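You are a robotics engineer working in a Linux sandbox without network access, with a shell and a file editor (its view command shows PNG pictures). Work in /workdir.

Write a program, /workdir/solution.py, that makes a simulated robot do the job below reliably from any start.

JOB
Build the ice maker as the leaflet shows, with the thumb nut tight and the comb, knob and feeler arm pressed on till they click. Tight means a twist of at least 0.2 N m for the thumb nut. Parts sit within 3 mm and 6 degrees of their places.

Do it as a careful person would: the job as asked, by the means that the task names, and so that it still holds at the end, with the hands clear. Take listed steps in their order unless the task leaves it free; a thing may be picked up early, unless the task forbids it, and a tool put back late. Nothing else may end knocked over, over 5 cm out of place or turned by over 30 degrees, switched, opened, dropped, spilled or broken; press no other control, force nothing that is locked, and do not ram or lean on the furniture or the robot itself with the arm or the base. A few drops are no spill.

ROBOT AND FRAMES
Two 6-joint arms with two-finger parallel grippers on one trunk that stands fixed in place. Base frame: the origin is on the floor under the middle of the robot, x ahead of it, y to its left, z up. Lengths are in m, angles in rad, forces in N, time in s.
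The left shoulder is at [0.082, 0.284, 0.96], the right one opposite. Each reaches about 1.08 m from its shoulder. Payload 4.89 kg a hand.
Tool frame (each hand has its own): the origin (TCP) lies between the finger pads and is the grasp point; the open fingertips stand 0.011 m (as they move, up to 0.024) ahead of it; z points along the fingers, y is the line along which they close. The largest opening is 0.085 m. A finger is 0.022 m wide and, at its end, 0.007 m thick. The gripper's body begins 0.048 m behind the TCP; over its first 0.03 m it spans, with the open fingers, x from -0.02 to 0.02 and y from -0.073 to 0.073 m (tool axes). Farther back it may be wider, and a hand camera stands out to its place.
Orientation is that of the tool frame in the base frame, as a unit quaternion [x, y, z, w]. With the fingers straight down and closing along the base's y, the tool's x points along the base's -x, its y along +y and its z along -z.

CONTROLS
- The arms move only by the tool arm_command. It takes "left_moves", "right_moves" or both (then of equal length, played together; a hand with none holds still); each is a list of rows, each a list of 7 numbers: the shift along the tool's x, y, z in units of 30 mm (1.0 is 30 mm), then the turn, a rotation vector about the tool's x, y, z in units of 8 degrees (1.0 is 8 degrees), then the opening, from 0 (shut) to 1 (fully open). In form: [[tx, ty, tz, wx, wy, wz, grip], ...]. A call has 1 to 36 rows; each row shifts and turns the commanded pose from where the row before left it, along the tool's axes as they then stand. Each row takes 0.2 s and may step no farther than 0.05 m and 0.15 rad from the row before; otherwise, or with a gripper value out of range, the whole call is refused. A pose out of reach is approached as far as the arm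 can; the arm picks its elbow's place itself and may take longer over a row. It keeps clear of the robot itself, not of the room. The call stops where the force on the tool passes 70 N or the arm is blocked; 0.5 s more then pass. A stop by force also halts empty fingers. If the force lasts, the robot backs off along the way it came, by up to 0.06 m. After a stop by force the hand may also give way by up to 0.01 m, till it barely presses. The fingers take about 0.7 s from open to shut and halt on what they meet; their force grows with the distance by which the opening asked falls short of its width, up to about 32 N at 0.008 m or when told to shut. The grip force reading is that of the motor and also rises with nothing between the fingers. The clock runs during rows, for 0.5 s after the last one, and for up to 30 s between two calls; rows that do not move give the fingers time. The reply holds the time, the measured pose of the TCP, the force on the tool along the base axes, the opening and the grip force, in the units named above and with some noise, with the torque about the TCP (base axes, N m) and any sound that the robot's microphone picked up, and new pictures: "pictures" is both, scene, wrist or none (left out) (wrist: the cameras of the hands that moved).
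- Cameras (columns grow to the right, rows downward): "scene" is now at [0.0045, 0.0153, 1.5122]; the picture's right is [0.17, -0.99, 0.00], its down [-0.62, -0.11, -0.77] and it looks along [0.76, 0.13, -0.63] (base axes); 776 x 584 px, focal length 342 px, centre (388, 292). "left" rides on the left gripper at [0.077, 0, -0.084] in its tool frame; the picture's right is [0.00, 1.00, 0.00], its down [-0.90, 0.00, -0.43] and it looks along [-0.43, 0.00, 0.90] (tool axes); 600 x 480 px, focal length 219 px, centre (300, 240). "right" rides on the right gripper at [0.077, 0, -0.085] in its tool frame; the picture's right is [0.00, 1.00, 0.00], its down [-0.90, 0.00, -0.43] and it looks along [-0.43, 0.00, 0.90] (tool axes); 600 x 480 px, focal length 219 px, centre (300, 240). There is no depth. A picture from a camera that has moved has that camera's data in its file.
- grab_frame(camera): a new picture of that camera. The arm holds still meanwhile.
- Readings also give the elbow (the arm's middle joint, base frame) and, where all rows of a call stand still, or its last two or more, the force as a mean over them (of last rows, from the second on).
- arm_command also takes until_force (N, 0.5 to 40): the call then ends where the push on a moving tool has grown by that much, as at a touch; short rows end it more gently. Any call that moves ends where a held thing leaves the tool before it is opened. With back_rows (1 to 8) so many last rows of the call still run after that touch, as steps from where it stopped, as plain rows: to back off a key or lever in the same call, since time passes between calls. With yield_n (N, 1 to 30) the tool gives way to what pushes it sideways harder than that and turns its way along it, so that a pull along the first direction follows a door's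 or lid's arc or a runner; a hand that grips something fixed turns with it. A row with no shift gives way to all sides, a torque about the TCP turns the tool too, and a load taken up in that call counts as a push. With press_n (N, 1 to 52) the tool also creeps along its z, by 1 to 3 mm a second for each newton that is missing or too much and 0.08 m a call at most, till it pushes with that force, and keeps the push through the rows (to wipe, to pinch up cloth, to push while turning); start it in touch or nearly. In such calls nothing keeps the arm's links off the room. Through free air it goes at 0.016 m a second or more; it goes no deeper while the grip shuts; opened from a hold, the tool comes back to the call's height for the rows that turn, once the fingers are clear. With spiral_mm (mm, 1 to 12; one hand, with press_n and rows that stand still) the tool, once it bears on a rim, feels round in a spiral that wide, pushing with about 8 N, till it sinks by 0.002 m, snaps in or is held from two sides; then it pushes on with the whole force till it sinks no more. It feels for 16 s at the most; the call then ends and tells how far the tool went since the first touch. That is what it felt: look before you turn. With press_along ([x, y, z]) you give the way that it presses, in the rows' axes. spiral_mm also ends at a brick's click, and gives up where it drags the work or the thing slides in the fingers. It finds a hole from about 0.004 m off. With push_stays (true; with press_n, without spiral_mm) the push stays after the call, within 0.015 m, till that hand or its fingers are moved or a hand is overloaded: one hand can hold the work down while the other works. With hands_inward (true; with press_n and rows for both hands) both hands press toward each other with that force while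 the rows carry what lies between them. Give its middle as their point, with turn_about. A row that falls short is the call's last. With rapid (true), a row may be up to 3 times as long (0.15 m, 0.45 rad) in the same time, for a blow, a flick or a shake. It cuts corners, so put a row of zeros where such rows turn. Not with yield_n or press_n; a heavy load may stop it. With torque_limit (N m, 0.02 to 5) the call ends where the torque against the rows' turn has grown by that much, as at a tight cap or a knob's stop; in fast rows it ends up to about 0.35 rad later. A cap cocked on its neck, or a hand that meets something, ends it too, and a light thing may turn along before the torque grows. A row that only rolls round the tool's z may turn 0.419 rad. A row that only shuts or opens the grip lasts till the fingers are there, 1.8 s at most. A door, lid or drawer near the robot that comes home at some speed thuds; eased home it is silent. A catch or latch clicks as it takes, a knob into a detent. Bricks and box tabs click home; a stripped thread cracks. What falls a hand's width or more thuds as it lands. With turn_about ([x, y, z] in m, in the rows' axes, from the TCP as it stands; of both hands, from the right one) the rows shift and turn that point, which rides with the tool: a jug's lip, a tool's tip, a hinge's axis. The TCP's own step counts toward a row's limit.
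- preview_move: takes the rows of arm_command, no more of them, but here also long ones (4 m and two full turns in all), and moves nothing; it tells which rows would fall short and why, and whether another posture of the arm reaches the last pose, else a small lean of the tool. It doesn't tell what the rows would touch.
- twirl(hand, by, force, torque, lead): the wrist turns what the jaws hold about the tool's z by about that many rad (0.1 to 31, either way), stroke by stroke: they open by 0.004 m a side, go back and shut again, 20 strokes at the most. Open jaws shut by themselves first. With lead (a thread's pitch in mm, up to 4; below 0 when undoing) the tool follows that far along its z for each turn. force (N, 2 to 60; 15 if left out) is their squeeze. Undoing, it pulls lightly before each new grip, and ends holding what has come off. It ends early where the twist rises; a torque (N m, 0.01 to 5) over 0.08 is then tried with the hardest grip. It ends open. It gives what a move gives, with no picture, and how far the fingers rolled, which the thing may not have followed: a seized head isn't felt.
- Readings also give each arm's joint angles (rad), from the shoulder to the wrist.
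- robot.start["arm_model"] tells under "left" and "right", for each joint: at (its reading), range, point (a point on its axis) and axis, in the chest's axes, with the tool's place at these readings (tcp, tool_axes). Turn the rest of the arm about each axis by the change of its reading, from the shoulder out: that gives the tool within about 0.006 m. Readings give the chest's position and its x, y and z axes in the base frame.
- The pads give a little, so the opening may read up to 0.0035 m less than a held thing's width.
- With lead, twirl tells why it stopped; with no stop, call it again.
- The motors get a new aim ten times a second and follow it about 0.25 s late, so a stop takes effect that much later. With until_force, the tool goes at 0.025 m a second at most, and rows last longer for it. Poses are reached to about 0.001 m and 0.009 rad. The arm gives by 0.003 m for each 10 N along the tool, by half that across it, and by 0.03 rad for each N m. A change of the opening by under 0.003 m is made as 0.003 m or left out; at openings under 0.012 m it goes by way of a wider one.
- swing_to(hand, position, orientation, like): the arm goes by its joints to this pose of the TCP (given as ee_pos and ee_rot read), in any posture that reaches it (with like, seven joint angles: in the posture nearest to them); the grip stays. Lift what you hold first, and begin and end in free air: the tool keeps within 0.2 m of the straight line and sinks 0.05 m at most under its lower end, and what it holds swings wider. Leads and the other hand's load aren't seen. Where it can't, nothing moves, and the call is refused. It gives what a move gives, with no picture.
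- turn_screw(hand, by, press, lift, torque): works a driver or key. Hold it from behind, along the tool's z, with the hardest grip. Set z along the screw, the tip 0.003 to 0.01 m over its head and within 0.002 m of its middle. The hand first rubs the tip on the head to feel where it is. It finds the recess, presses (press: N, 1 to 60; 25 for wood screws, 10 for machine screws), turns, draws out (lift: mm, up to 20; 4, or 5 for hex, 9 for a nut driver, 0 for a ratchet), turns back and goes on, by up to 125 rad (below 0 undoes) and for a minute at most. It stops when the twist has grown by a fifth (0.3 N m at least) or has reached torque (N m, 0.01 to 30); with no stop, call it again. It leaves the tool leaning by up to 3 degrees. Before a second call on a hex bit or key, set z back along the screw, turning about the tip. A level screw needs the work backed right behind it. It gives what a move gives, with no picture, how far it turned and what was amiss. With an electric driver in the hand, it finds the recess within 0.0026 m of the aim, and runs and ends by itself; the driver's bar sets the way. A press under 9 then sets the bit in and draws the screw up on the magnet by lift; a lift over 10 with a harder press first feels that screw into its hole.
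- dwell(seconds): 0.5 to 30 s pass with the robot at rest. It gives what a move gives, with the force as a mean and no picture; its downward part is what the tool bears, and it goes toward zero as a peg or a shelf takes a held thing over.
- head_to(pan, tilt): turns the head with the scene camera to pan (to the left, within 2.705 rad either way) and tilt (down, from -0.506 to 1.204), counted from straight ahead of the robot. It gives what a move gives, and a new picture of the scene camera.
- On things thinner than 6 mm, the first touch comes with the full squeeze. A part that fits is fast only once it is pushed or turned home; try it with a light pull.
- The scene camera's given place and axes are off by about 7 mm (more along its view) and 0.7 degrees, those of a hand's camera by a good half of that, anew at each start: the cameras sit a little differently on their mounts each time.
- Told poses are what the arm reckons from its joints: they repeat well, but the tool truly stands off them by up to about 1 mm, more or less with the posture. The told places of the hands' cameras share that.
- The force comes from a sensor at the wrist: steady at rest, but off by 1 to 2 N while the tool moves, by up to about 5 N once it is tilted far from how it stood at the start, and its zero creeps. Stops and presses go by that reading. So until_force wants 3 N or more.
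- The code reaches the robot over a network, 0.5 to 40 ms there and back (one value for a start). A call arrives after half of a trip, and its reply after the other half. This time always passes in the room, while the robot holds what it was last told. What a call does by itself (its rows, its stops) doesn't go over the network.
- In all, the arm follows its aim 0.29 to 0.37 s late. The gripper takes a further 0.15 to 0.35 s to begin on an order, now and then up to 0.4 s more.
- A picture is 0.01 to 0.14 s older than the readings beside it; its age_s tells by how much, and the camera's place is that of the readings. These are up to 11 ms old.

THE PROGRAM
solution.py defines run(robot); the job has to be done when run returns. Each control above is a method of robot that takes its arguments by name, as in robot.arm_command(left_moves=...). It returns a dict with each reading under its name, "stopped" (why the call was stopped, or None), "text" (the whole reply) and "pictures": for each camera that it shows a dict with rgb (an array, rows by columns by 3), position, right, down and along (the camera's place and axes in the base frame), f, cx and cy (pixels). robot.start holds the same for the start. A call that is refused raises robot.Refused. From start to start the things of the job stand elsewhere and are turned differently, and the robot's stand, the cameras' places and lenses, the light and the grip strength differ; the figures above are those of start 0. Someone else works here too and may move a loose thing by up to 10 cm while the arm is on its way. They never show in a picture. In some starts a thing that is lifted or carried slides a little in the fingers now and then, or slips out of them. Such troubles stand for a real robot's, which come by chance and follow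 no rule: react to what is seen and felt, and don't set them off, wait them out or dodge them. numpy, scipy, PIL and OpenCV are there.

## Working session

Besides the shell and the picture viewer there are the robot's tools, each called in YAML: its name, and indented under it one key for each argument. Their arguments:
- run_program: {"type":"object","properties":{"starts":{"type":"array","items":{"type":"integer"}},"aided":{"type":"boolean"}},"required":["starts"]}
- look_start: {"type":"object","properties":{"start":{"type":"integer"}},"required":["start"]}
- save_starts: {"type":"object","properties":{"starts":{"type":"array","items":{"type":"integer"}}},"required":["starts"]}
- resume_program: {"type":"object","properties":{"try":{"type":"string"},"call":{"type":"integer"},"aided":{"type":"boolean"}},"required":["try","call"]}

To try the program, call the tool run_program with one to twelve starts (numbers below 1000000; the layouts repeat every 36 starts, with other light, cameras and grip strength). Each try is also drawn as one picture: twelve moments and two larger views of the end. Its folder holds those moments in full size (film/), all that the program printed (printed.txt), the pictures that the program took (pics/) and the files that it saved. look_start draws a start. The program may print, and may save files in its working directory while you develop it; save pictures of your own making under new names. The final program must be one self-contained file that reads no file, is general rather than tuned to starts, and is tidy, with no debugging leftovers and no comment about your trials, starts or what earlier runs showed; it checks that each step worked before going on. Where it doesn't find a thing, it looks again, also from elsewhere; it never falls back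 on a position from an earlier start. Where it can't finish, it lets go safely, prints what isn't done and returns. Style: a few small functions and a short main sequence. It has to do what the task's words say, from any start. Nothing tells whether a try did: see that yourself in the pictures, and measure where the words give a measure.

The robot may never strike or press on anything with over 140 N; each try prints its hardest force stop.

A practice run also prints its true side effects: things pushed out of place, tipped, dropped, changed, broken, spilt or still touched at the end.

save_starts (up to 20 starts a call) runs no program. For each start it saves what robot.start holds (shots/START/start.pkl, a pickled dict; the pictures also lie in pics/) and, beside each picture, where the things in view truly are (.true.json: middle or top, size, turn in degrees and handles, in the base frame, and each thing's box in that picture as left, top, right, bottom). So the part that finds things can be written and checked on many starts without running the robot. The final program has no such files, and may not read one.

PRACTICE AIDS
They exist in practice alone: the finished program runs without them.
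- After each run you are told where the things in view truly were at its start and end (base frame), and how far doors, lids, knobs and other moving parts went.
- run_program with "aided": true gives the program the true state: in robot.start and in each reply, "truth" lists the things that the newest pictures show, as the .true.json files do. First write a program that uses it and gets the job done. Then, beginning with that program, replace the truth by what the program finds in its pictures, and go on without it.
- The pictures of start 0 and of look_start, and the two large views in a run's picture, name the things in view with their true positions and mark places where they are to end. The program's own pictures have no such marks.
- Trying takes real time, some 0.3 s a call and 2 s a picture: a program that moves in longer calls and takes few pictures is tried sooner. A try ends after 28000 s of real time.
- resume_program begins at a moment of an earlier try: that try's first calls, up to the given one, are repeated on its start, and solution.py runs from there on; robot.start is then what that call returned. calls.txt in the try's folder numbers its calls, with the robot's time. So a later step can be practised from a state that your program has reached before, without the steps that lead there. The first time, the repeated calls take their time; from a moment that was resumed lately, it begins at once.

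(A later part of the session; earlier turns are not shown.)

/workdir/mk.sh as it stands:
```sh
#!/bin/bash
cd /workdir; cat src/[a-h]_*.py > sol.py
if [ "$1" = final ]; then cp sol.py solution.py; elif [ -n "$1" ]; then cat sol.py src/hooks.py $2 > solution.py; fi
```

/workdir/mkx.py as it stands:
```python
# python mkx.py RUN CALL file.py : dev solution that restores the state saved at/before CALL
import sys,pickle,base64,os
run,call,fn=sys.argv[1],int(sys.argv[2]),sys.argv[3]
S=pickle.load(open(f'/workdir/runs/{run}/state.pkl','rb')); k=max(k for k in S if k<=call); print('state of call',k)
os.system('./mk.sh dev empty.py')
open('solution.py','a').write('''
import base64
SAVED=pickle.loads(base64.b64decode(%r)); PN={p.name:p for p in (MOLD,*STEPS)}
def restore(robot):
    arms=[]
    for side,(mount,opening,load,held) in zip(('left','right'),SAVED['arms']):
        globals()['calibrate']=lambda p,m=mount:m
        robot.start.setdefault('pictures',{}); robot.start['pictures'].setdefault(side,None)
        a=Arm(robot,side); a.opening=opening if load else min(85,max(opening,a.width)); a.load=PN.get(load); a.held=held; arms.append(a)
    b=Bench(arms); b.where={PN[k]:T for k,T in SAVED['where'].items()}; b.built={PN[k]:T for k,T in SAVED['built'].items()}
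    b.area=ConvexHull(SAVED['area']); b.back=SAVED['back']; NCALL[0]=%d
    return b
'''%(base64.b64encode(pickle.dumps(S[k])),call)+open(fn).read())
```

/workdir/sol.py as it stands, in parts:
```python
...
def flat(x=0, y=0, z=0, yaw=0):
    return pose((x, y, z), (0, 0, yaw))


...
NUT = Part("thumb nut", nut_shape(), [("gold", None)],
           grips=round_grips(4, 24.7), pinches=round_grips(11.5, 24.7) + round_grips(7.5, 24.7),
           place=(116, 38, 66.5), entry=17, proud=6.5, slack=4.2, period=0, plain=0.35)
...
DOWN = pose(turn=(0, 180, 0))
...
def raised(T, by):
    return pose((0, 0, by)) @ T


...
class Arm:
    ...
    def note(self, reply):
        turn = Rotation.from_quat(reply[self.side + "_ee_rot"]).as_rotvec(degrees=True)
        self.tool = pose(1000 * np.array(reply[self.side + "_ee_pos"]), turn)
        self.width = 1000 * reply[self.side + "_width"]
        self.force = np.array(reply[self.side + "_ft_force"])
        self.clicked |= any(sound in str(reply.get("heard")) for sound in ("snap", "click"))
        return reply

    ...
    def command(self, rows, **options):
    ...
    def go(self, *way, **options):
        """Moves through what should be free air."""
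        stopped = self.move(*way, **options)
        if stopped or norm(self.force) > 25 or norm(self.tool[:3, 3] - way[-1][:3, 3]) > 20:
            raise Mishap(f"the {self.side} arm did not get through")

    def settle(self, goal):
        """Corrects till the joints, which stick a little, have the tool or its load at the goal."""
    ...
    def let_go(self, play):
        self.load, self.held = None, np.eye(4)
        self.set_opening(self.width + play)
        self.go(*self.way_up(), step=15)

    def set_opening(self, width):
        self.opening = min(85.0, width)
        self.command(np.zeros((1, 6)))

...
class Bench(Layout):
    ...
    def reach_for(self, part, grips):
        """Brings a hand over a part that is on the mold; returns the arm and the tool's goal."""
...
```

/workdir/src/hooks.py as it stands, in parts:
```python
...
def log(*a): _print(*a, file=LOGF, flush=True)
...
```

```bash
cd /workdir && tail -n 58 runs/039_start117/log.txt | cut -c1-300
```

```text
    223 r 395.0 [833.7 -40.8 986.2] [-0.2 -0.2  0.1] w33.6/0 F [0.3 0.6 0.6] T [-0.07, 0.04, -0.01]  
    224 r 395.8 [834.3 -39.8 986.1] [-0.2 -0.1  0.1] w33.6/0 F [-0.1  0.3  0.3] T [-0.04, -0.04, -0.01]  
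    225 r 461.9 [833.4 -40.4 983.7] [   0.6    0.4 -129.5] w37.7/0 F [0.3 0.3 0.1] T [-0.06, 0.0, 0.01]  {'fingers rolled': 17.977, 'strokes': 7}
    226 r 528.1 [831.8 -40.6 981.9] [   0.4    0.5 -129.9] w36.8/0 F [0.4 0.1 0. ] T [-0.03, 0.05, 0.0]  {'fingers rolled': 15.708, 'strokes': 6}
    227 r 563.6 [832.3 -40.3 981.7] [ 0.2  0.5 51.4] w36.8/0 F [ 0.1  0.3 -0.1] T [-0.04, 0.01, 0.0] the twist at the wrist rose to the torque asked for {'fingers rolled': 3.962, 'strokes': 4}
    228 r 564.5 [832.3 -40.3 981.7] [ 0.2  0.5 51.4] w36.8/0 F [-0.1  0.1  0. ] T [-0.01, -0.02, 0.0]  
   TRUTH [{'name': 'head cover', 'centre': [0.793, -0.039, 0.931], 'yaw': -90.0, 'tilt': 0, 'foot_top_z': [0.911, 0.951]}, {'name': 'thumb nut', 'centre': [0.832, -0.04, 0.96], 'yaw': 63.0, 'tilt': 0, 'foot_top_z': [0.951, 0.968]}]
    229 r 566.0 [832.3 -40.3 981.7] [ 0.2  0.5 51.4] w24.8/35 F [-0.5  0.8 -0.1] T [0.05, 0.13, 0.04]  
    230 r 567.2 [832.2 -40.3 981.7] [ 0.3  0.5 50.6] w24.8/35 F [-1.2  0.3  0.7] T [-0.26, -0.15, 0.14]  
   TRUTH [{'name': 'head cover', 'centre': [0.793, -0.039, 0.931], 'yaw': -90.0, 'tilt': 0, 'foot_top_z': [0.911, 0.951]}, {'name': 'thumb nut', 'centre': [0.832, -0.04, 0.96], 'yaw': 63.0, 'tilt': 0, 'foot_top_z': [0.951, 0.968]}]
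    231 r 568.4 [832.2 -40.3 981.7] [ 0.2  0.4 49.5] w24.8/34 F [ 0.2 -0.9 -0.1] T [-0.03, -0.18, 0.1]  
   TRUTH [{'name': 'head cover', 'centre': [0.793, -0.039, 0.931], 'yaw': -90.0, 'tilt': 0, 'foot_top_z': [0.911, 0.951]}, {'name': 'thumb nut', 'centre': [0.832, -0.04, 0.96], 'yaw': 62.0, 'tilt': 0, 'foot_top_z': [0.951, 0.968]}]
    232 r 569.7 [832.2 -40.3 981.7] [ 0.2  0.4 48.4] w24.8/35 F [ 0.6  0.  -0.1] T [0.15, 0.1, 0.11]  
   TRUTH [{'name': 'head cover', 'centre': [0.793, -0.039, 0.931], 'yaw': -90.0, 'tilt': 0, 'foot_top_z': [0.911, 0.951]}, {'name': 'thumb nut', 'centre': [0.832, -0.04, 0.96], 'yaw': 61.0, 'tilt': 0, 'foot_top_z': [0.951, 0.968]}]
    233 r 571.0 [832.2 -40.3 981.7] [ 0.1  0.3 47.6] w24.8/35 F [ 0.6 -0.2  0.1] T [0.19, 0.11, 0.12]  
   TRUTH [{'name': 'head cover', 'centre': [0.793, -0.039, 0.931], 'yaw': -90.0, 'tilt': 0, 'foot_top_z': [0.911, 0.951]}, {'name': 'thumb nut', 'centre': [0.832, -0.04, 0.96], 'yaw': 60.0, 'tilt': 0, 'foot_top_z': [0.951, 0.968]}]
    234 r 572.2 [832.2 -40.3 981.7] [ 0.3  0.2 46.5] w24.8/35 F [-1.1  0.6  0.8] T [-0.17, -0.08, 0.24]  
   TRUTH [{'name': 'head cover', 'centre': [0.793, -0.039, 0.931], 'yaw': -90.0, 'tilt': 0, 'foot_top_z': [0.911, 0.951]}, {'name': 'thumb nut', 'centre': [0.832, -0.04, 0.96], 'yaw': 59.0, 'tilt': 0, 'foot_top_z': [0.951, 0.968]}]
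    235 r 573.5 [832.1 -40.3 981.6] [ 0.1  0.3 45.7] w24.8/35 F [-0.5 -0.6  0.6] T [-0.14, -0.22, 0.18]  
   TRUTH [{'name': 'head cover', 'centre': [0.793, -0.039, 0.931], 'yaw': -90.0, 'tilt': 0, 'foot_top_z': [0.911, 0.951]}, {'name': 'thumb nut', 'centre': [0.832, -0.04, 0.96], 'yaw': 58.0, 'tilt': 0, 'foot_top_z': [0.951, 0.968]}]
    236 r 574.7 [832.1 -40.3 981.6] [ 0.2  0.2 44.4] w24.8/35 F [-0.1 -0.9  0. ] T [-0.03, -0.21, 0.23]  
   TRUTH [{'name': 'head cover', 'centre': [0.793, -0.039, 0.931], 'yaw': -90.0, 'tilt': 0, 'foot_top_z': [0.911, 0.951]}, {'name': 'thumb nut', 'centre': [0.832, -0.04, 0.96], 'yaw': 57.0, 'tilt': 0, 'foot_top_z': [0.951, 0.968]}]
    237 r 576.0 [832.1 -40.3 981.6] [ 0.2  0.2 43.7] w24.8/34 F [ 0.8 -0.1 -0.1] T [0.22, 0.12, 0.14]  
   TRUTH [{'name': 'head cover', 'centre': [0.793, -0.039, 0.931], 'yaw': -90.0, 'tilt': 0, 'foot_top_z': [0.911, 0.951]}, {'name': 'thumb nut', 'centre': [0.832, -0.04, 0.96], 'yaw': 57.0, 'tilt': 0, 'foot_top_z': [0.951, 0.968]}]
    238 r 577.2 [832.2 -40.3 981.6] [ 0.   0.5 42.7] w24.8/35 F [-1.1  0.3  0.3] T [-0.03, -0.08, 0.3]  
   TRUTH [{'name': 'head cover', 'centre': [0.793, -0.039, 0.931], 'yaw': -90.0, 'tilt': 0, 'foot_top_z': [0.911, 0.951]}, {'name': 'thumb nut', 'centre': [0.832, -0.04, 0.96], 'yaw': 56.0, 'tilt': 0, 'foot_top_z': [0.951, 0.968]}]
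    239 r 578.5 [832.2 -40.3 981.6] [ 0.1  0.7 41.5] w24.8/34 F [ 0.3 -0.3  0.1] T [0.19, 0.08, 0.16]  
   TRUTH [{'name': 'head cover', 'centre': [0.793, -0.039, 0.931], 'yaw': -90.0, 'tilt': 0, 'foot_top_z': [0.911, 0.951]}, {'name': 'thumb nut', 'centre': [0.832, -0.04, 0.96], 'yaw': 55.0, 'tilt': 0, 'foot_top_z': [0.951, 0.968]}]
    240 r 579.7 [832.2 -40.3 981.6] [ 0.1  0.7 40.7] w24.8/35 F [-0.8  0.5  0.4] T [-0.02, 0.04, 0.27]  
   TRUTH [{'name': 'head cover', 'centre': [0.793, -0.039, 0.931], 'yaw': -90.0, 'tilt': 0, 'foot_top_z': [0.911, 0.951]}, {'name': 'thumb nut', 'centre': [0.832, -0.04, 0.96], 'yaw': 55.0, 'tilt': 0, 'foot_top_z': [0.951, 0.968]}]
    241 r 581.0 [832.3 -40.2 981.6] [ 0.2  0.5 39.5] w24.8/35 F [-0.3  0.2 -0.1] T [-0.22, -0.14, 0.2]  
   TRUTH [{'name': 'head cover', 'centre': [0.793, -0.039, 0.931], 'yaw': -90.0, 'tilt': 0, 'foot_top_z': [0.911, 0.951]}, {'name': 'thumb nut', 'centre': [0.832, -0.04, 0.96], 'yaw': 54.0, 'tilt': 0, 'foot_top_z': [0.951, 0.968]}]
    242 r 582.2 [832.3 -40.2 981.6] [ 0.2  0.5 38.8] w24.8/35 F [-0.7  0.2 -0.4] T [0.12, 0.07, 0.22]  
   TRUTH [{'name': 'head cover', 'centre': [0.793, -0.039, 0.931], 'yaw': -90.0, 'tilt': 0, 'foot_top_z': [0.911, 0.951]}, {'name': 'thumb nut', 'centre': [0.832, -0.04, 0.96], 'yaw': 54.0, 'tilt': 0, 'foot_top_z': [0.951, 0.968]}]
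    243 r 583.5 [832.3 -40.2 981.5] [ 0.1  0.5 37.4] w24.8/34 F [ 0.5 -0.4  0.1] T [0.19, 0.07, 0.12]  
   TRUTH [{'name': 'head cover', 'centre': [0.793, -0.039, 0.931], 'yaw': -90.0, 'tilt': 0, 'foot_top_z': [0.911, 0.951]}, {'name': 'thumb nut', 'centre': [0.832, -0.04, 0.96], 'yaw': 54.0, 'tilt': 0, 'foot_top_z': [0.951, 0.968]}]
    244 r 584.8 [832.3 -40.2 981.5] [ 0.3  0.5 36.8] w24.8/35 F [-0.7  0.1  0.5] T [0.09, 0.05, 0.23]  
   TRUTH [{'name': 'head cover', 'centre': [0.793, -0.039, 0.931], 'yaw': -90.0, 'tilt': 0, 'foot_top_z': [0.911, 0.951]}, {'name': 'thumb nut', 'centre': [0.832, -0.04, 0.96], 'yaw': 54.0, 'tilt': 0, 'foot_top_z': [0.951, 0.968]}]
    245 r 586.0 [832.5 -40.1 981.3] [ 0.2  0.4 35.5] w24.8/35 F [-0.1  0.   0.5] T [0.12, 0.09, 0.21]  
   TRUTH [{'name': 'head cover', 'centre': [0.793, -0.039, 0.931], 'yaw': -90.0, 'tilt': 0, 'foot_top_z': [0.911, 0.951]}, {'name': 'thumb nut', 'centre': [0.832, -0.04, 0.96], 'yaw': 53.0, 'tilt': 0, 'foot_top_z': [0.951, 0.968]}]
    246 r 587.3 [832.5 -40.1 981.3] [ 0.2  0.4 34.7] w24.8/35 F [-0.6  0.1  0.6] T [-0.15, -0.07, 0.19]  
   TRUTH [{'name': 'head cover', 'centre': [0.793, -0.039, 0.931], 'yaw': -90.0, 'tilt': 0, 'foot_top_z': [0.911, 0.951]}, {'name': 'thumb nut', 'centre': [0.832, -0.04, 0.96], 'yaw': 53.0, 'tilt': 0, 'foot_top_z': [0.951, 0.968]}]
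    247 r 588.5 [832.5 -40.1 981.3] [ 0.3  0.3 33.6] w24.8/35 F [-0.6 -0.1  0.5] T [0.14, 0.03, 0.21]  
   TRUTH [{'name': 'head cover', 'centre': [0.793, -0.039, 0.931], 'yaw': -90.0, 'tilt': 0, 'foot_top_z': [0.911, 0.951]}, {'name': 'thumb nut', 'centre': [0.832, -0.04, 0.96], 'yaw': 53.0, 'tilt': 0, 'foot_top_z': [0.951, 0.968]}]
    248 r 589.8 [832.5 -40.1 981.2] [ 0.3  0.3 32.8] w24.8/34 F [ 0.5 -0.3  0.1] T [-0.13, -0.12, 0.22]  
   TRUTH [{'name': 'head cover', 'centre': [0.793, -0.039, 0.931], 'yaw': -90.0, 'tilt': 0, 'foot_top_z': [0.911, 0.951]}, {'name': 'thumb nut', 'centre': [0.832, -0.04, 0.96], 'yaw': 53.0, 'tilt': 0, 'foot_top_z': [0.951, 0.968]}]
    249 r 591.0 [832.5 -40.1 981.2] [ 0.3  0.3 31.3] w24.8/34 F [ 1.3 -1.   0. ] T [0.1, 0.01, 0.17]  
   TRUTH [{'name': 'head cover', 'centre': [0.793, -0.039, 0.931], 'yaw': -90.0, 'tilt': 0, 'foot_top_z': [0.911, 0.951]}, {'name': 'thumb nut', 'centre': [0.832, -0.04, 0.96], 'yaw': 52.0, 'tilt': 0, 'foot_top_z': [0.951, 0.968]}]
    250 r 592.3 [832.6 -40.1 981.2] [ 0.3  0.3 30.5] w24.8/35 F [ 0.9 -0.8  0.1] T [-0.04, -0.09, 0.16]  
   TRUTH [{'name': 'head cover', 'centre': [0.793, -0.039, 0.931], 'yaw': -90.0, 'tilt': 0, 'foot_top_z': [0.911, 0.951]}, {'name': 'thumb nut', 'centre': [0.832, -0.04, 0.96], 'yaw': 52.0, 'tilt': 0, 'foot_top_z': [0.951, 0.968]}]
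    251 r 593.5 [832.6 -40.1 981.2] [ 0.3  0.2 29.5] w24.8/35 F [ 1.1 -0.9  0.7] T [-0.01, -0.03, 0.14]  
   TRUTH [{'name': 'head cover', 'centre': [0.793, -0.039, 0.931], 'yaw': -90.0, 'tilt': 0, 'foot_top_z': [0.911, 0.951]}, {'name': 'thumb nut', 'centre': [0.832, -0.04, 0.96], 'yaw': 52.0, 'tilt': 0, 'foot_top_z': [0.951, 0.968]}]
    252 r 594.8 [832.7 -40.  981.2] [ 0.1  0.6 28.6] w24.8/35 F [ 0.1 -0.7  0.1] T [0.15, 0.0, 0.1]  
   TRUTH [{'name': 'head cover', 'centre': [0.793, -0.039, 0.931], 'yaw': -90.0, 'tilt': 0, 'foot_top_z': [0.911, 0.951]}, {'name': 'thumb nut', 'centre': [0.832, -0.04, 0.96], 'yaw': 52.0, 'tilt': 0, 'foot_top_z': [0.951, 0.968]}]
    253 r 596.0 [832.8 -40.  981.2] [ 0.2  0.5 27.5] w24.8/35 F [ 0.8 -0.7 -0.2] T [-0.02, -0.09, 0.14]  
   TRUTH [{'name': 'head cover', 'centre': [0.793, -0.039, 0.931], 'yaw': -90.0, 'tilt': 0, 'foot_top_z': [0.911, 0.951]}, {'name': 'thumb nut', 'centre': [0.832, -0.04, 0.96], 'yaw': 52.0, 'tilt': 0, 'foot_top_z': [0.951, 0.968]}]
    254 r 597.3 [832.7 -40.  981.2] [ 0.2  0.5 27. ] w36.8/0 F [ 0.1 -0.5  0.1] T [0.06, -0.01, 0.03]  
    255 r 598.5 [ 832.5  -40.1 1009. ] [ 0.2  0.5 27. ] w36.8/0 F [ 0.3 -0.3 -0.4] T [0.03, 0.03, 0.02]  
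```

```bash
cd /workdir && ls runs/036_start118 runs/036_start118/film | head -50; for r in 116 117 118 119 120 121; do echo "--- $r"; ./lg 036_start$r 200 | grep "thumb nut" | grep "sight\|held\|set_down\|detect" | awk '{print $1,$(NF-2),$(NF-1),$NF}' | tr '\n' ';'; echo; done
```

```text
runs/036_start118:
calls.txt
film
film.png
held.pkl
log.txt
pics
printed.txt
sight.pkl
solution.py
state.pkl
views0.pkl
views1.pkl

runs/036_start118/film:
00_0s.png
01_25s.png
02_73s.png
03_97s.png
04_125s.png
05_159s.png
06_190s.png
07_238s.png
08_306s.png
09_388s.png
10_556s.png
11_676s.png
--- 116
detect , -8.05]), 0);sight 0. 0. -8.05];sight 0. 0. -8.05];held -0.14 -8.1 ];sight 0. 0. -8.05];sight -0. 0. -8.05];held 0.36 0.22 -0.82];held -0.12 0.21 -0.32];
--- 117
detect , -6.62]), 0);sight -0. 0. -6.62];sight -0. 0. -6.62];held -0.08 0.3 ];held -0.07 0.3 ];
--- 118
detect 0.01, -12.36]), 0);sight 0. 0. -12.36];sight 0. 0. -12.36];held 0.17 0.17 -0.01];held -0.26 0. ];
--- 119
detect , -10.08]), 0);sight -0. 0. -10.08];sight 0. 0. -10.08];held 0.33 0.35 -0.17];held -0.19 -0. -0.19];
--- 120
detect , -3.63]), 0);sight -0. 0. -3.63];sight -0.01 0.01 -3.63];held 0.18 0.37 -3.69];sight 0. 0. -3.63];sight 0. 0.01 -3.63];held 0.04 0.29 -0.14];held 0.04 0.39 -0.15];
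--- 121
detect , 15.44]), 0);sight 0. -0. 15.44];sight -0. -0. 15.44];held 0.14 0.29 89.35];held 0.26 0.45 89.85];
```

```bash
cd /workdir && cat > x5.py <<'E'
def run(robot):
    b=restore(robot); part=NUT
    arm, grip = b.reach_for(part, [(0, 0, 4 + part.proud, 0, 24.7)])
    arm.set_opening(34); arm.settle(raised(grip, 15)); arm.settle(grip)
    def tr(w):
        arm.opening=36; r=arm.command(np.zeros((1,6)),pictures='wrist')
        t=r.get('truth'); t=t['things'] if isinstance(t,dict) else t or []
        log('   TRUTH',w,[(x['name'],x['yaw']) for x in t if x['name'] in ('thumb nut','head cover')])
    tr('before')
    for _ in range(5):
        r=arm.note(arm.robot.twirl(hand=arm.side, by=31, lead=0.8, torque=0.08))
        if r["stopped"]: break
    tr('run down')
    for lim in (.2,.25,.3,.35,.4,.45,.5,.6):
        arm.set_opening(0)
        arm.command([(0, 0, 0, 0, 0, 0.25)] * 12, torque_limit=lim, press_n=10); tr(lim)
    arm.let_go(12)
E
python mkx.py 036_start117 218 x5.py; grep "==tighten" runs/036_start120/log.txt
```

```text
state of call 218
==tighten 218 thumb nut
```

resume_program:
  try: "036_start117"
  call: 218
  aided: true

```text
start 117: the program ran to its end; ended at 618 s after 37 calls; force stops 0; side effects: none; picture: runs/040_start117/film.png
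truly, at the start (base frame, m): ejector rake middle [0.673, 0.253, 0.9], turned -91.0 degrees; fill cup middle [0.782, 0.272, 0.908], turned 27.0 degrees; mold thermostat middle [0.897, 0.378, 0.893], turned 135.0 degrees; drive module middle [0.827, -0.15, 0.91], turned -72.0 degrees; head cover middle [0.736, -0.308, 0.905], turned -89.0 degrees; stripper comb middle [0.706, 0.483, 0.893], turned 134.0 degrees; thumb nut middle [0.896, -0.133, 0.893], turned 56.0 degrees; size knob middle [0.674, -0.086, 0.892], turned -143.0 degrees; feeler arm middle [0.717, 0.053, 0.894], turned -82.0 degrees; ice mold middle [0.824, 0.07, 0.926], turned -90.0 degrees
truly, at the end (base frame, m): ejector rake middle [0.795, 0.07, 0.934], turned -90.0 degrees; fill cup middle [0.794, 0.171, 0.928], turned -90.0 degrees; drive module middle [0.798, -0.039, 0.936], turned -90.0 degrees; head cover middle [0.794, -0.039, 0.931], turned -90.0 degrees; stripper comb middle [0.768, 0.076, 0.922], turned -90.0 degrees; thumb nut middle [0.832, -0.04, 0.96], turned -57.0 degrees; size knob middle [0.674, -0.086, 0.892], turned -143.0 degrees; feeler arm middle [0.679, 0.041, 0.894], turned -83.0 degrees; ice mold middle [0.783, 0.061, 0.926], turned -90.0 degrees; leaflet middle [1.066, 0.069, 1.018], turned -95.0 degrees; snake plant middle [1.11, -0.3, 1.135], turned 90.0 degrees; bread roll middle [0.92, 0.51, 0.908]
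```

```bash
cd /workdir && tail -n 40 runs/040_start117/log.txt | cut -c1-200
```

```text
   TRUTH before [('head cover', -90.0), ('thumb nut', 63.0)]
    226 r 465.4 [833.1 -40.2 981.5] [   0.1    0.  -129.3] w37.2/0 F [0.  0.2 0.1] T [-0.01, -0.04, 0.01]  {'fingers rolled': 17.977, 'strokes': 7}
    227 r 530.0 [833.4 -40.4 979.2] [   0.5   -0.3 -129.5] w36.8/0 F [ 0.1  0.  -0.5] T [0.0, 0.0, 0.03]  {'fingers rolled': 15.708, 'strokes': 6}
    228 r 565.3 [833.1 -39.9 978.5] [ 0.6 -0.1 54.5] w36.4/0 F [0.1 0.  0.3] T [0.01, 0.02, 0.01] the twist at the wrist rose to the torque asked for {'fingers rolled': 3.962, 'strokes': 4}
    229 r 566.2 [833.1 -39.9 978.5] [ 0.6 -0.1 54.5] w36.4/0 F [ 0.  -0.2  0.3] T [0.03, 0.0, 0.02]  
   TRUTH run down [('head cover', -90.0), ('thumb nut', 66.0)]
    230 r 567.4 [833.  -39.9 978.5] [ 0.6 -0.1 54.5] w24.8/35 F [-0.2  0.   0.9] T [-0.04, 0.08, 0.03]  
    231 r 568.8 [832.9 -39.9 978.3] [ 0.7 -0.3 50.6] w24.8/35 F [0.7 0.7 0.6] T [-0.05, 0.0, -0.15] stopped in row 3 (right hand): the torque grew by the amount asked; the commanded pose is now the me
    232 r 570.0 [832.9 -39.9 978.3] [ 0.6 -0.4 51.1] w36.4/0 F [ 0.5  0.  -0.1] T [-0.01, 0.06, 0.0]  
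   TRUTH 0.2 [('head cover', -90.0), ('thumb nut', 62.0)]
    233 r 571.5 [832.9 -39.9 978.3] [ 0.6 -0.5 51.1] w24.8/35 F [ 0.8 -0.3 -0.1] T [-0.12, -0.08, 0.04]  
    234 r 573.0 [832.9 -39.9 978.1] [ 0.5 -0.6 46.4] w24.8/35 F [-0.7  0.1  0.4] T [-0.01, -0.01, -0.15] stopped in row 3 (right hand): the torque grew by the amount asked; the commanded pose is now t
    235 r 574.2 [832.9 -40.  978.1] [ 0.5 -0.6 46.9] w36.4/0 F [-0.1  0.   0. ] T [0.01, -0.03, 0.02]  
   TRUTH 0.25 [('head cover', -90.0), ('thumb nut', 58.0)]
    236 r 575.7 [832.9 -39.9 978.2] [ 0.6 -0.6 46.9] w24.8/36 F [-0.1  0.8 -0.1] T [-0.12, -0.1, 0.05]  
    237 r 579.5 [833.5 -40.  975.9] [ 0.4 -0.9 23. ] w23.9/35 F [-0.9 -1.   8.1] T [0.03, -0.02, 0.12]  
    238 r 581.2 [833.5 -40.  975.9] [ 0.4 -0.9 23. ] w35.6/0 F [ 0.1 -0.1 -0.1] T [0.0, 0.01, 0.01]  
   TRUTH 0.3 [('head cover', -90.0), ('thumb nut', 56.0)]
    239 r 582.6 [833.5 -40.  976. ] [ 0.5 -0.8 23. ] w23.9/35 F [ 0.3  0.4 -0.3] T [0.18, 0.17, -0.04]  
    240 r 586.1 [833.6 -40.2 975.6] [ 0.2 -1.  -1. ] w23.7/35 F [1.1 0.6 8.9] T [-0.29, 0.12, 0.12]  
    241 r 587.7 [833.6 -40.2 975.6] [ 0.2 -1.  -1. ] w36.8/0 F [ 0.1 -0.1  0.1] T [0.01, 0.01, 0.0]  
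   TRUTH 0.35 [('head cover', -90.0), ('thumb nut', 35.0)]
    242 r 589.2 [833.6 -40.3 975.8] [ 0.2 -1.  -1. ] w23.7/35 F [ 0.5 -1.1  0.2] T [-0.13, 0.15, -0.05]  
    243 r 593.0 [833.3 -40.4 975.6] [  0.1  -1.  -24.7] w23.7/35 F [ 1.6  0.6 10.8] T [-0.3, 0.13, 0.17]  
    244 r 594.7 [833.3 -40.3 975.6] [  0.1  -1.  -24.7] w36.8/0 F [ 0.  -0.4  0.1] T [0.04, -0.03, 0.01]  
   TRUTH 0.4 [('head cover', -90.0), ('thumb nut', 12.0)]
    245 r 595.9 [833.3 -40.4 975.8] [  0.1  -1.  -24.7] w23.7/34 F [ 0.4 -0.7  1.1] T [0.07, -0.15, 0.03]  
    246 r 600.6 [833.  -40.8 975.6] [  0.4  -0.8 -48.7] w23.7/35 F [ 1.4  0.7 11.2] T [-0.32, 0.12, 0.19]  
    247 r 602.2 [833.1 -40.8 975.5] [  0.4  -0.8 -48.7] w35.6/0 F [-0.1  0.2  0.1] T [-0.01, -0.01, 0.02]  
   TRUTH 0.45 [('head cover', -90.0), ('thumb nut', -12.0)]
    248 r 603.7 [832.9 -40.9 975.8] [  0.4  -0.7 -48.7] w23.7/35 F [-1.3 -0.5  2.4] T [-0.13, 0.25, -0.03]  
    249 r 607.1 [832.5 -41.4 975.7] [  0.4  -0.8 -72.5] w23.9/35 F [-2.8 -1.6  9. ] T [-0.02, 0.1, 0.29]  
    250 r 608.8 [832.5 -41.4 975.7] [  0.4  -0.8 -72.8] w35.6/0 F [ 0.4 -0.3  0.5] T [0.03, 0.04, 0.02]  
   TRUTH 0.5 [('head cover', -90.0), ('thumb nut', -34.0)]
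    251 r 610.1 [832.4 -41.5 976. ] [  0.4  -0.8 -72.6] w23.9/35 F [-0.6 -0.5  2.2] T [0.01, 0.21, 0.02]  
    252 r 613.9 [832.  -41.5 975.6] [  0.3  -0.7 -96.6] w23.9/35 F [-2.  -0.9  8.4] T [-0.14, 0.15, 0.3]  
    253 r 615.6 [832.  -41.5 975.4] [  0.3  -0.7 -96.6] w35.6/0 F [ 0.5 -0.3  0.4] T [0.05, 0.08, 0.02]  
   TRUTH 0.6 [('head cover', -90.0), ('thumb nut', -57.0)]
    254 r 616.8 [832.  -41.5 975.5] [  0.3  -0.7 -96.6] w47.6/0 F [0.3 0.1 0.4] T [0.0, 0.04, 0.01]  
    255 r 618.1 [ 832.3  -41.3 1003.5] [  0.4  -0.6 -97.2] w47.6/0 F [ 0.  -0.1 -0.5] T [0.02, -0.02, -0.03]  
```

```bash
cd /workdir && cat > x5.py <<'E'
def run(robot):
    b=restore(robot); part=NUT; arm=b.arms[1]
    def tr(w):
        r=arm.command(np.zeros((1,6)),pictures='wrist')
        t=r.get('truth'); t=t['things'] if isinstance(t,dict) else t or []
        log('   TRUTH',w,[(x['name'],x['yaw'],x['centre'][2]) for x in t if x['name'] in ('thumb nut','head cover')])
    z=arm.tool[2,3]
    for stroke in range(5):
        arm.set_opening(36); T=flat(*arm.tool[:2,3],z,60)@DOWN; arm.go(T); arm.set_opening(0); tr('start')
        for i in range(10):
            arm.command([(0, 0, 0, 0, 0, 0.5)] * 3, press_n=15)
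            if i%2: tr(i)
    arm.let_go(12)
E
python mkx.py 036_start117 218 x5.py; sed -n '226,230p' runs/040_start117/calls.txt
```

```text
state of call 218
226 465.4 s twirl
227 530.0 s twirl
228 565.3 s twirl
229 566.2 s arm_command
230 567.4 s arm_command
```

resume_program:
  try: "040_start117"
  call: 229
  aided: true

```text
start 117: the program ran to its end; ended at 692 s after 97 calls; force stops 0; side effects: none; picture: runs/041_start117/film.png
truly, at the start (base frame, m): ejector rake middle [0.673, 0.253, 0.9], turned -91.0 degrees; fill cup middle [0.782, 0.272, 0.908], turned 27.0 degrees; mold thermostat middle [0.897, 0.378, 0.893], turned 135.0 degrees; drive module middle [0.827, -0.15, 0.91], turned -72.0 degrees; head cover middle [0.736, -0.308, 0.905], turned -89.0 degrees; stripper comb middle [0.706, 0.483, 0.893], turned 134.0 degrees; thumb nut middle [0.896, -0.133, 0.893], turned 56.0 degrees; size knob middle [0.674, -0.086, 0.892], turned -143.0 degrees; feeler arm middle [0.717, 0.053, 0.894], turned -82.0 degrees; ice mold middle [0.824, 0.07, 0.926], turned -90.0 degrees
truly, at the end (base frame, m): ejector rake middle [0.921, 0.036, 0.934], turned -156.0 degrees; fill cup middle [1.014, 0.077, 0.928], turned -156.0 degrees; drive module middle [0.823, -0.012, 0.936], turned -156.0 degrees; head cover middle [0.821, -0.008, 0.931], turned -156.0 degrees; stripper comb middle [0.916, 0.062, 0.922], turned -156.0 degrees; thumb nut middle [0.836, -0.044, 0.96], turned 161.0 degrees; size knob middle [0.674, -0.086, 0.892], turned -143.0 degrees; feeler arm middle [0.679, 0.041, 0.894], turned -83.0 degrees; ice mold middle [0.909, 0.042, 0.926], turned -156.0 degrees; leaflet middle [1.137, 0.048, 1.018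], turned -95.0 degrees; snake plant middle [1.11, -0.3, 1.135], turned 90.0 degrees; bread roll middle [0.92, 0.51, 0.908]
```

```bash
cd /workdir && cat runs/041_start117/log.txt | cut -c1-160
```

```text
    -1 l 566.2 [ 520.1  479.9 1082.1] [ 0.2 -0.  -0.1] w14.0/0 F [-0.4  0.4  0.8] T [-0.08, -0.06, 0.0]  
    0 r 566.2 [833.3 -39.9 978.6] [ 0.6 -0.1 54.5] w36.4/0 F [ 0.  -0.2  0.3] T [0.03, 0.0, 0.02]  
    219 r 567.1 [833.3 -39.9 978.6] [ 0.6 -0.1 54.5] w36.4/0 F [ 0.3 -0.1  0.3] T [0.02, 0.04, 0.03]  
    220 r 567.9 [833.2 -39.9 978.7] [ 0.1 -0.1 59.9] w36.4/0 F [ 0.2 -0.5  0.1] T [0.08, 0.0, 0.01]  
    221 r 569.1 [833.2 -39.8 978.7] [ 0.1 -0.1 60. ] w24.4/35 F [-0.5  0.6  0.1] T [0.07, -0.02, 0.03]  
    222 r 570.0 [833.2 -39.8 978.6] [ 0.1 -0.1 60.1] w24.4/35 F [-0.1  0.6  0. ] T [-0.14, -0.12, 0.12]  
   TRUTH start [('head cover', -90.0, 0.931), ('thumb nut', 66.0, 0.96)]
    223 r 571.2 [833.1 -39.9 978.1] [ 0.1 -0.3 48.7] w24.4/35 F [-1.7 -0.6 14.6] T [-0.02, -0.05, 0.3]  
    224 r 572.5 [833.2 -39.6 976.3] [ 0.3 -0.4 36.5] w24.8/35 F [ 0.   0.  13.2] T [0.01, 0.0, 0.23]  
    225 r 573.3 [833.2 -39.6 976.3] [ 0.3 -0.4 36.4] w24.8/35 F [ 0.  -0.2 13.8] T [0.06, 0.1, 0.14]  
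   TRUTH 1 [('head cover', -90.0, 0.931), ('thumb nut', 55.0, 0.96)]
    226 r 574.6 [833.5 -39.8 975.6] [ 0.2 -0.2 24.4] w24.8/35 F [-1.7 -0.8 14.2] T [-0.05, -0.08, 0.12]  
    227 r 575.9 [833.6 -39.9 975.6] [ 0.1 -0.2 12.5] w24.8/35 F [-1.9 -0.8 15.3] T [-0.03, 0.0, 0.14]  
    228 r 576.8 [833.6 -39.9 975.6] [ 0.1 -0.2 12.3] w24.8/35 F [-2.  -0.7 15.5] T [-0.03, -0.02, 0.09]  
   TRUTH 3 [('head cover', -90.0, 0.931), ('thumb nut', 35.0, 0.96)]
    229 r 578.0 [833.6 -40.  975.5] [ 0.1 -0.3  0.3] w24.8/35 F [-1.  -0.3 16.1] T [-0.05, 0.02, 0.12]  
    230 r 579.3 [833.6 -40.2 975.4] [ -0.   -0.2 -11.3] w24.8/35 F [ 2.6 -0.5 15.4] T [-0.06, 0.09, 0.2]  
    231 r 580.1 [833.6 -40.2 975.4] [ -0.   -0.2 -11.6] w24.8/34 F [ 2.2 -0.9 13.3] T [-0.1, 0.08, 0.18]  
   TRUTH 5 [('head cover', -90.0, 0.931), ('thumb nut', 11.0, 0.96)]
    232 r 581.4 [833.7 -40.3 975.4] [ -0.   -0.2 -23.4] w24.8/35 F [ 1.5 -2.2 14.8] T [-0.06, -0.06, 0.22]  
    233 r 582.6 [834.  -40.8 975.4] [ -0.2  -0.5 -35.6] w24.4/34 F [ 3.4 -1.3 16.2] T [-0.06, 0.08, 0.27]  
    234 r 583.4 [833.9 -40.8 975.4] [ -0.2  -0.4 -35.7] w24.4/35 F [ 3.4  0.1 15.8] T [-0.14, 0.08, 0.18]  
   TRUTH 7 [('head cover', -90.0, 0.931), ('thumb nut', -10.0, 0.96)]
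    235 r 584.9 [834.6 -42.1 975.4] [ -0.1  -0.2 -47.6] w23.9/35 F [ 3.  -4.  13.4] T [-0.03, 0.1, 0.15]  
    236 r 586.1 [834.2 -42.5 975.4] [ -0.2  -0.3 -59.3] w23.7/35 F [ 3.  -3.6 16.4] T [-0.21, 0.15, 0.23]  
    237 r 587.0 [834.2 -42.5 975.4] [ -0.2  -0.3 -59.6] w23.7/35 F [ 1.4 -6.6 15.6] T [0.01, 0.05, 0.16]  
   TRUTH 9 [('head cover', -90.0, 0.931), ('thumb nut', -25.0, 0.96)]
    238 r 588.6 [834.2 -42.6 975.3] [ -0.2  -0.3 -59.6] w36.8/0 F [ 0.1 -0.2  0.4] T [0.02, 0.01, 0.02]  
    239 r 592.9 [832.9 -39.7 974.2] [-0.1  0.4 59.3] w36.0/0 F [-0.7 -1.2  6.6] T [-0.01, 0.02, -0.04]  
    240 r 594.8 [833.1 -39.8 975.4] [-0.1  0.4 59.5] w24.4/35 F [ 0.  -0.4  7.8] T [0.01, -0.04, -0.01]  
    241 r 595.6 [833.1 -39.8 975.4] [-0.1  0.4 59.5] w24.4/35 F [-0.2 -0.7  8.2] T [0.04, -0.06, 0.0]  
   TRUTH start [('head cover', -90.0, 0.931), ('thumb nut', -22.0, 0.96)]
    242 r 596.8 [833.2 -39.7 975.3] [ 0.1  0.  48.2] w23.9/35 F [-2.2 -1.  14.2] T [-0.07, -0.08, 0.31]  
    243 r 598.1 [833.2 -39.8 975.3] [ 0.1  0.1 36.4] w23.7/34 F [-0.6 -1.  15.9] T [-0.04, -0.04, 0.3]  
    244 r 598.9 [833.2 -39.8 975.3] [ 0.1  0.  36.3] w23.7/35 F [-0.3 -0.2 15.4] T [-0.17, 0.01, 0.19]  
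   TRUTH 1 [('head cover', -90.0, 0.931), ('thumb nut', -37.0, 0.96)]
    245 r 600.2 [833.4 -39.7 975.3] [ 0.1  0.1 24.3] w23.7/35 F [-0.4 -1.1 15.1] T [0.21, 0.01, 0.27]  
    246 r 601.4 [833.4 -39.8 975.3] [ 0.1  0.1 12.4] w23.7/35 F [-0.6 -0.7 14. ] T [-0.31, 0.0, 0.34]  
    247 r 602.3 [833.4 -39.8 975.2] [ 0.1  0.1 12.1] w23.7/35 F [-0.9 -1.6 14.5] T [-0.37, 0.08, 0.21]  
   TRUTH 3 [('head cover', -90.0, 0.931), ('thumb nut', -59.0, 0.96)]
    248 r 603.5 [833.  -39.7 975.2] [0.1 0.1 0.3] w23.9/34 F [-0.9 -1.1 14.2] T [-0.3, 0.01, 0.37]  
    249 r 604.8 [832.1 -39.1 975.3] [  0.1   0.2 -11.6] w23.9/34 F [-4.2 -0.3 14.4] T [-0.21, 0.04, 0.38]  
    250 r 605.6 [832.1 -39.2 975.3] [  0.1   0.2 -11.9] w23.9/35 F [-5.4 -1.1 15.8] T [0.03, -0.01, 0.18]  
   TRUTH 5 [('head cover', -98.0, 0.931), ('thumb nut', -81.0, 0.96)]
    251 r 606.9 [832.3 -38.8 975.3] [  0.1   0.1 -23.5] w23.9/35 F [-4.4  0.3 14.2] T [-0.04, 0.03, 0.38]  
    252 r 608.4 [832.3 -39.  975.3] [  0.1   0.1 -35.6] w23.9/34 F [-5.2  0.1 14.7] T [-0.09, -0.02, 0.34]  
    253 r 609.2 [832.3 -39.  975.3] [  0.1   0.1 -35.9] w23.9/35 F [-4.8  0.4 14.5] T [-0.06, 0.02, 0.21]  
   TRUTH 7 [('head cover', -112.0, 0.931), ('thumb nut', -104.0, 0.96)]
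    254 r 610.5 [832.3 -39.  975.3] [  0.2   0.3 -47.5] w24.4/35 F [-4.  -0.2 14.8] T [-0.11, 0.03, 0.41]  
    255 r 611.8 [832.1 -38.8 975.3] [  0.5   0.1 -59.3] w24.4/35 F [-2.9  2.3 15.3] T [-0.21, 0.23, 0.37]  
    256 r 612.6 [832.1 -38.8 975.2] [  0.5   0.1 -59.6] w24.4/35 F [-3.1  2.  15.5] T [-0.05, 0.11, 0.21]  
   TRUTH 9 [('head cover', -123.0, 0.931), ('thumb nut', -122.0, 0.96)]
    257 r 614.3 [832.1 -38.8 975.2] [  0.5   0.1 -59.6] w36.4/0 F [-0.1  0.2 -0.1] T [-0.05, -0.02, -0.01]  
    258 r 618.5 [833.1 -38.5 973.6] [-0.   0.  58.8] w36.8/1 F [1.8 2.6 7.4] T [0.23, 0.13, -0.14]  
    259 r 619.8 [831.8 -38.  975.2] [ 0.3  0.2 59.3] w23.9/34 F [-2.8  4.2  9.5] T [0.15, 0.14, 0.02]  
    260 r 620.6 [831.8 -38.  975.2] [ 0.3  0.2 59.3] w23.9/35 F [-2.8  3.5  9.8] T [0.26, 0.1, 0.03]  
   TRUTH start [('head cover', -123.0, 0.931), ('thumb nut', -119.0, 0.96)]
    261 r 621.9 [831.7 -38.3 975.2] [ 0.1  0.  48.2] w23.9/34 F [-4.7  2.5 14.3] T [0.13, 0.02, 0.45]  
    262 r 623.1 [831.1 -38.6 975.1] [-0.   0.1 36.2] w24.4/35 F [-6.2  2.7 15. ] T [0.07, 0.28, 0.46]  
    263 r 624.0 [831.1 -38.6 975.1] [ 0.1  0.1 35.7] w24.4/35 F [-6.4  2.  14.9] T [0.19, 0.2, 0.27]  
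   TRUTH 1 [('head cover', -130.0, 0.931), ('thumb nut', -138.0, 0.96)]
    264 r 625.2 [830.7 -38.1 975.1] [ 0.  -0.  24.2] w24.8/35 F [-7.1  2.6 15.6] T [0.17, 0.11, 0.59]  
    265 r 626.5 [831.  -38.4 975.1] [ 0.1  0.1 11.9] w24.8/35 F [-6.7  0.4 15. ] T [0.21, 0.11, 0.29]  
    266 r 627.3 [831.  -38.4 975.1] [ 0.1  0.1 11.7] w24.8/35 F [-6.8  1.  15.1] T [0.12, 0.16, 0.23]  
   TRUTH 3 [('head cover', -132.0, 0.931), ('thumb nut', -144.0, 0.96)]
    267 r 628.5 [829.6 -37.4 975.4] [0.1 0.2 0.1] w23.7/35 F [-10.5   2.3  15.7] T [0.09, 0.17, 0.33]  
    268 r 629.8 [830.8 -36.6 975.2] [  0.1   0.1 -11.7] w23.9/35 F [-7.2  4.1 14.2] T [0.11, 0.18, 0.56]  
    269 r 630.6 [830.9 -36.6 975.2] [  0.1   0.1 -12.1] w23.9/35 F [-8.7  4.3 15.6] T [0.28, -0.17, 0.33]  
   TRUTH 5 [('head cover', -135.0, 0.931), ('thumb nut', -152.0, 0.96)]
    270 r 631.9 [831.8 -36.7 975.2] [  0.1   0.1 -23.8] w24.4/34 F [-4.5  5.2 14.1] T [0.14, -0.12, 0.59]  
    271 r 633.1 [831.8 -35.8 975.1] [  0.1  -0.  -35.9] w24.8/35 F [-2.6  7.6 15.9] T [0.18, 0.01, 0.42]  
    272 r 634.0 [831.8 -35.8 975.1] [  0.1  -0.  -36.3] w24.8/35 F [-2.3  7.9 15.6] T [0.12, 0.0, 0.29]  
   TRUTH 7 [('head cover', -139.0, 0.931), ('thumb nut', -162.0, 0.96)]
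    273 r 635.2 [832.2 -35.8 975.1] [  0.3   0.  -48.1] w24.4/35 F [-0.2  9.  14.9] T [0.15, -0.09, 0.34]  
    274 r 636.5 [832.2 -36.7 975.4] [  0.2   0.1 -59.7] w23.9/35 F [ 0.   7.6 13.1] T [0.13, -0.23, 0.47]  
    275 r 637.3 [832.1 -36.8 975.4] [  0.2   0.1 -60.1] w23.9/35 F [-0.4  7.  13.5] T [0.19, -0.34, 0.26]  
   TRUTH 9 [('head cover', -141.0, 0.931), ('thumb nut', -165.0, 0.96)]
    276 r 639.0 [832.  -36.8 975.4] [  0.2   0.1 -60.1] w36.4/0 F [-0.4 -0.2 -0.3] T [0.02, -0.07, 0.01]  
    277 r 643.2 [833.3 -38.9 973.8] [-0.1  0.1 59. ] w36.8/2 F [2.1 2.4 8.1] T [0.12, -0.01, -0.11]  
    278 r 644.9 [834.  -40.3 975.2] [-0.2  0.  59.1] w24.4/35 F [ 4.9 -0.7  9.5] T [0.02, 0.34, -0.03]  
    279 r 645.8 [833.9 -40.3 975.2] [-0.2  0.  59.1] w24.4/34 F [ 2.4 -1.3 11.2] T [0.08, 0.09, -0.04]  
   TRUTH start [('head cover', -142.0, 0.931), ('thumb nut', -165.0, 0.96)]
    280 r 647.0 [833.5 -41.8 974.9] [-0.3  0.  48.2] w23.9/35 F [-0.9 -5.2 15.5] T [-0.01, 0.2, 0.46]  
    281 r 648.2 [832.1 -42.3 974.9] [-0.4  0.1 36. ] w24.8/35 F [-4.6 -7.6 15.7] T [0.04, 0.29, 0.43]  
    282 r 649.1 [832.1 -42.3 974.9] [-0.3  0.1 35.6] w24.8/35 F [-4.7 -7.1 15.8] T [-0.09, 0.24, 0.28]  
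   TRUTH 1 [('head cover', -142.0, 0.931), ('thumb nut', -168.0, 0.96)]
    283 r 650.4 [831.6 -41.6 975. ] [-0.3  0.3 24. ] w24.8/35 F [-6.6 -6.3 13.9] T [0.0, 0.16, 0.32]  
    284 r 651.6 [831.7 -41.1 975.2] [-0.4  0.2 11.6] w23.7/35 F [-7.9 -4.8 15.5] T [0.18, 0.09, 0.31]  
    285 r 652.4 [831.8 -41.1 975.2] [-0.4  0.2 11.4] w23.7/35 F [-6.6 -4.5 15.2] T [0.06, 0.23, 0.25]  
   TRUTH 3 [('head cover', -142.0, 0.931), ('thumb nut', -170.0, 0.96)]
    286 r 653.7 [830.8 -40.1 975.1] [-0.2  0.2  0.2] w24.4/35 F [-9.3 -2.6 14.8] T [0.23, 0.17, 0.47]  
    287 r 654.9 [830.6 -39.  975.3] [ -0.1   0.4 -12. ] w24.8/35 F [-11.   -0.3  14.3] T [0.21, 0.11, 0.31]  
    288 r 655.8 [830.8 -39.1 975.3] [ -0.1   0.2 -12.2] w24.8/34 F [-10.1  -0.9  14.4] T [0.29, 0.08, 0.25]  
   TRUTH 5 [('head cover', -143.0, 0.931), ('thumb nut', -173.0, 0.96)]
    289 r 657.0 [830.3 -37.6 975.1] [  0.    0.1 -24.1] w23.9/35 F [-10.9   1.3  15.5] T [0.15, 0.11, 0.18]  
    290 r 658.6 [830.8 -36.7 975.2] [ -0.   -0.1 -35.7] w23.9/35 F [-10.    2.9  14.6] T [0.26, 0.05, 0.47]  
    291 r 659.4 [831.1 -36.8 975.2] [ -0.   -0.1 -36.1] w23.9/35 F [-7.9  3.8 13.6] T [0.26, -0.42, 0.32]  
   TRUTH 7 [('head cover', -145.0, 0.931), ('thumb nut', -177.0, 0.96)]
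    292 r 660.7 [831.6 -36.9 975.1] [ -0.   -0.1 -47.4] w24.4/35 F [-3.   6.4 15.7] T [0.17, -0.06, 0.57]  
    293 r 661.9 [831.5 -36.5 975.1] [ -0.1  -0.1 -59.3] w24.8/35 F [-3.5  7.1 15.6] T [0.07, 0.18, 0.55]  
    294 r 662.8 [831.5 -36.4 975.1] [ -0.1  -0.2 -59.8] w24.8/35 F [-1.8  7.8 14. ] T [0.13, -0.1, 0.37]  
   TRUTH 9 [('head cover', -151.0, 0.931), ('thumb nut', 171.0, 0.959)]
    295 r 664.9 [831.3 -36.6 975.1] [ -0.1  -0.1 -59.8] w36.4/0 F [-0.1 -0.1  0.3] T [-0.01, -0.01, 0.01]  
    296 r 669.1 [833.5 -40.4 974.1] [-0.2  0.1 58.7] w36.4/1 F [ 0.7 -1.9  5.8] T [0.01, -0.09, -0.08]  
    297 r 670.8 [834.6 -40.7 975.3] [-0.1  0.1 59.3] w23.9/35 F [ 3.2 -1.4  8.2] T [0.09, -0.1, 0.05]  
    298 r 671.6 [834.5 -40.7 975.3] [-0.1  0.2 59.5] w23.9/35 F [ 3.3 -2.3  8.9] T [0.0, -0.18, 0.07]  
   TRUTH start [('head cover', -153.0, 0.931), ('thumb nut', 172.0, 0.96)]
    299 r 672.9 [832.9 -41.8 975. ] [-0.2  0.2 48. ] w24.8/35 F [-2.  -4.4 15.1] T [-0.03, 0.16, 0.39]  
    300 r 674.1 [832.9 -42.1 975. ] [-0.1  0.1 35.7] w24.4/35 F [-3.4 -5.4 15.3] T [-0.04, 0.1, 0.26]  
    301 r 674.9 [832.9 -42.1 975. ] [-0.1  0.1 35.6] w24.4/35 F [-3.4 -6.  15.1] T [0.09, 0.09, 0.17]  
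   TRUTH 1 [('head cover', -153.0, 0.931), ('thumb nut', 170.0, 0.959)]
    302 r 676.2 [833.  -42.3 975. ] [-0.2  0.1 24. ] w23.7/35 F [-0.7 -5.4 14.2] T [0.13, 0.04, 0.43]  
    303 r 677.4 [831.6 -41.4 975. ] [-0.2  0.1 11.9] w24.8/35 F [-6.9 -5.8 15.8] T [0.17, 0.07, 0.49]  
    304 r 678.3 [831.6 -41.4 975. ] [-0.2  0.1 11.5] w24.8/35 F [-6.2 -5.5 15.2] T [0.42, 0.09, 0.31]  
   TRUTH 3 [('head cover', -154.0, 0.931), ('thumb nut', 167.0, 0.959)]
    305 r 679.5 [831.1 -40.5 975.1] [-0.2  0.1 -0.2] w24.8/35 F [-8.9 -5.2 15.4] T [0.16, 0.08, 0.31]  
    306 r 680.8 [830.6 -40.3 975. ] [ -0.1   0.5 -12.3] w23.9/35 F [-11.7  -3.8  15.4] T [0.22, 0.05, 0.19]  
    307 r 681.6 [830.6 -40.3 974.9] [ -0.1   0.5 -12.5] w23.9/35 F [-11.1  -3.5  15.7] T [0.39, 0.17, 0.15]  
   TRUTH 5 [('head cover', -155.0, 0.931), ('thumb nut', 166.0, 0.959)]
    308 r 682.9 [830.5 -38.9 975.1] [  0.1   0.3 -23.8] w24.4/34 F [-9.5  0.7 15. ] T [0.2, 0.03, 0.48]  
    309 r 684.1 [830.3 -37.1 975.2] [  0.    0.1 -36.1] w24.8/35 F [-11.1   1.8  13.7] T [0.17, 0.03, 0.34]  
    310 r 685.0 [830.4 -37.1 975.2] [  0.    0.1 -36.4] w24.8/35 F [-10.5   2.   13.6] T [0.12, 0.17, 0.23]  
   TRUTH 7 [('head cover', -155.0, 0.931), ('thumb nut', 163.0, 0.959)]
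    311 r 686.2 [832.2 -37.5 975. ] [  0.    0.1 -48.3] w23.9/35 F [-4.7  3.9 13.9] T [0.1, -0.07, 0.17]  
    312 r 687.5 [832.4 -36.5 975.1] [  0.1  -0.1 -60. ] w23.9/35 F [ 0.5  8.2 13. ] T [0.24, -0.18, 0.49]  
    313 r 688.3 [832.3 -36.8 975. ] [  0.1  -0.1 -60.4] w23.9/35 F [ 0.5  7.5 12.8] T [0.05, 0.33, 0.33]  
   TRUTH 9 [('head cover', -156.0, 0.931), ('thumb nut', 161.0, 0.959)]
    314 r 690.4 [832.1 -37.  975. ] [  0.1  -0.1 -60.4] w35.6/0 F [ 0.1 -0.2  0.2] T [0.0, 0.0, 0.02]  
    315 r 691.7 [833.6 -39.8 999.9] [ -0.5   0.4 -60.9] w35.6/0 F [-0.1 -0.3 -0.5] T [0.03, -0.02, 0.01]  
```

```bash
cd /workdir && cat > x5.py <<'E'
def run(robot):
    b=restore(robot); part=NUT; arm=b.arms[1]
    def tr(w):
        r=arm.command(np.zeros((1,6)),pictures='wrist')
        t=r.get('truth'); t=t['things'] if isinstance(t,dict) else t or []
        d={x['name']:x['yaw'] for x in t}
        log('   TRUTH',w,'mold',d['head cover'],'nut',d['thumb nut'],'offset',(63-d['thumb nut']+d['head cover']+90+30)%360-30); return d
    for stroke in range(2):
        arm.set_opening(36); d=tr('open'); yaw=d['thumb nut']+36*round((66-d['thumb nut'])/36)
        T=flat(832.6,-40,981,yaw)@DOWN; arm.settle(T); arm.set_opening(0)
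        for i in range(10):
            arm.command([(0, 0, 0, 0, 0, 0.5)] * 3)
            if i%2 and tr(i)['head cover']<-115: return arm.let_go(12)
    arm.let_go(12)
E
python mkx.py 036_start117 218 x5.py
```

```text
state of call 218
```

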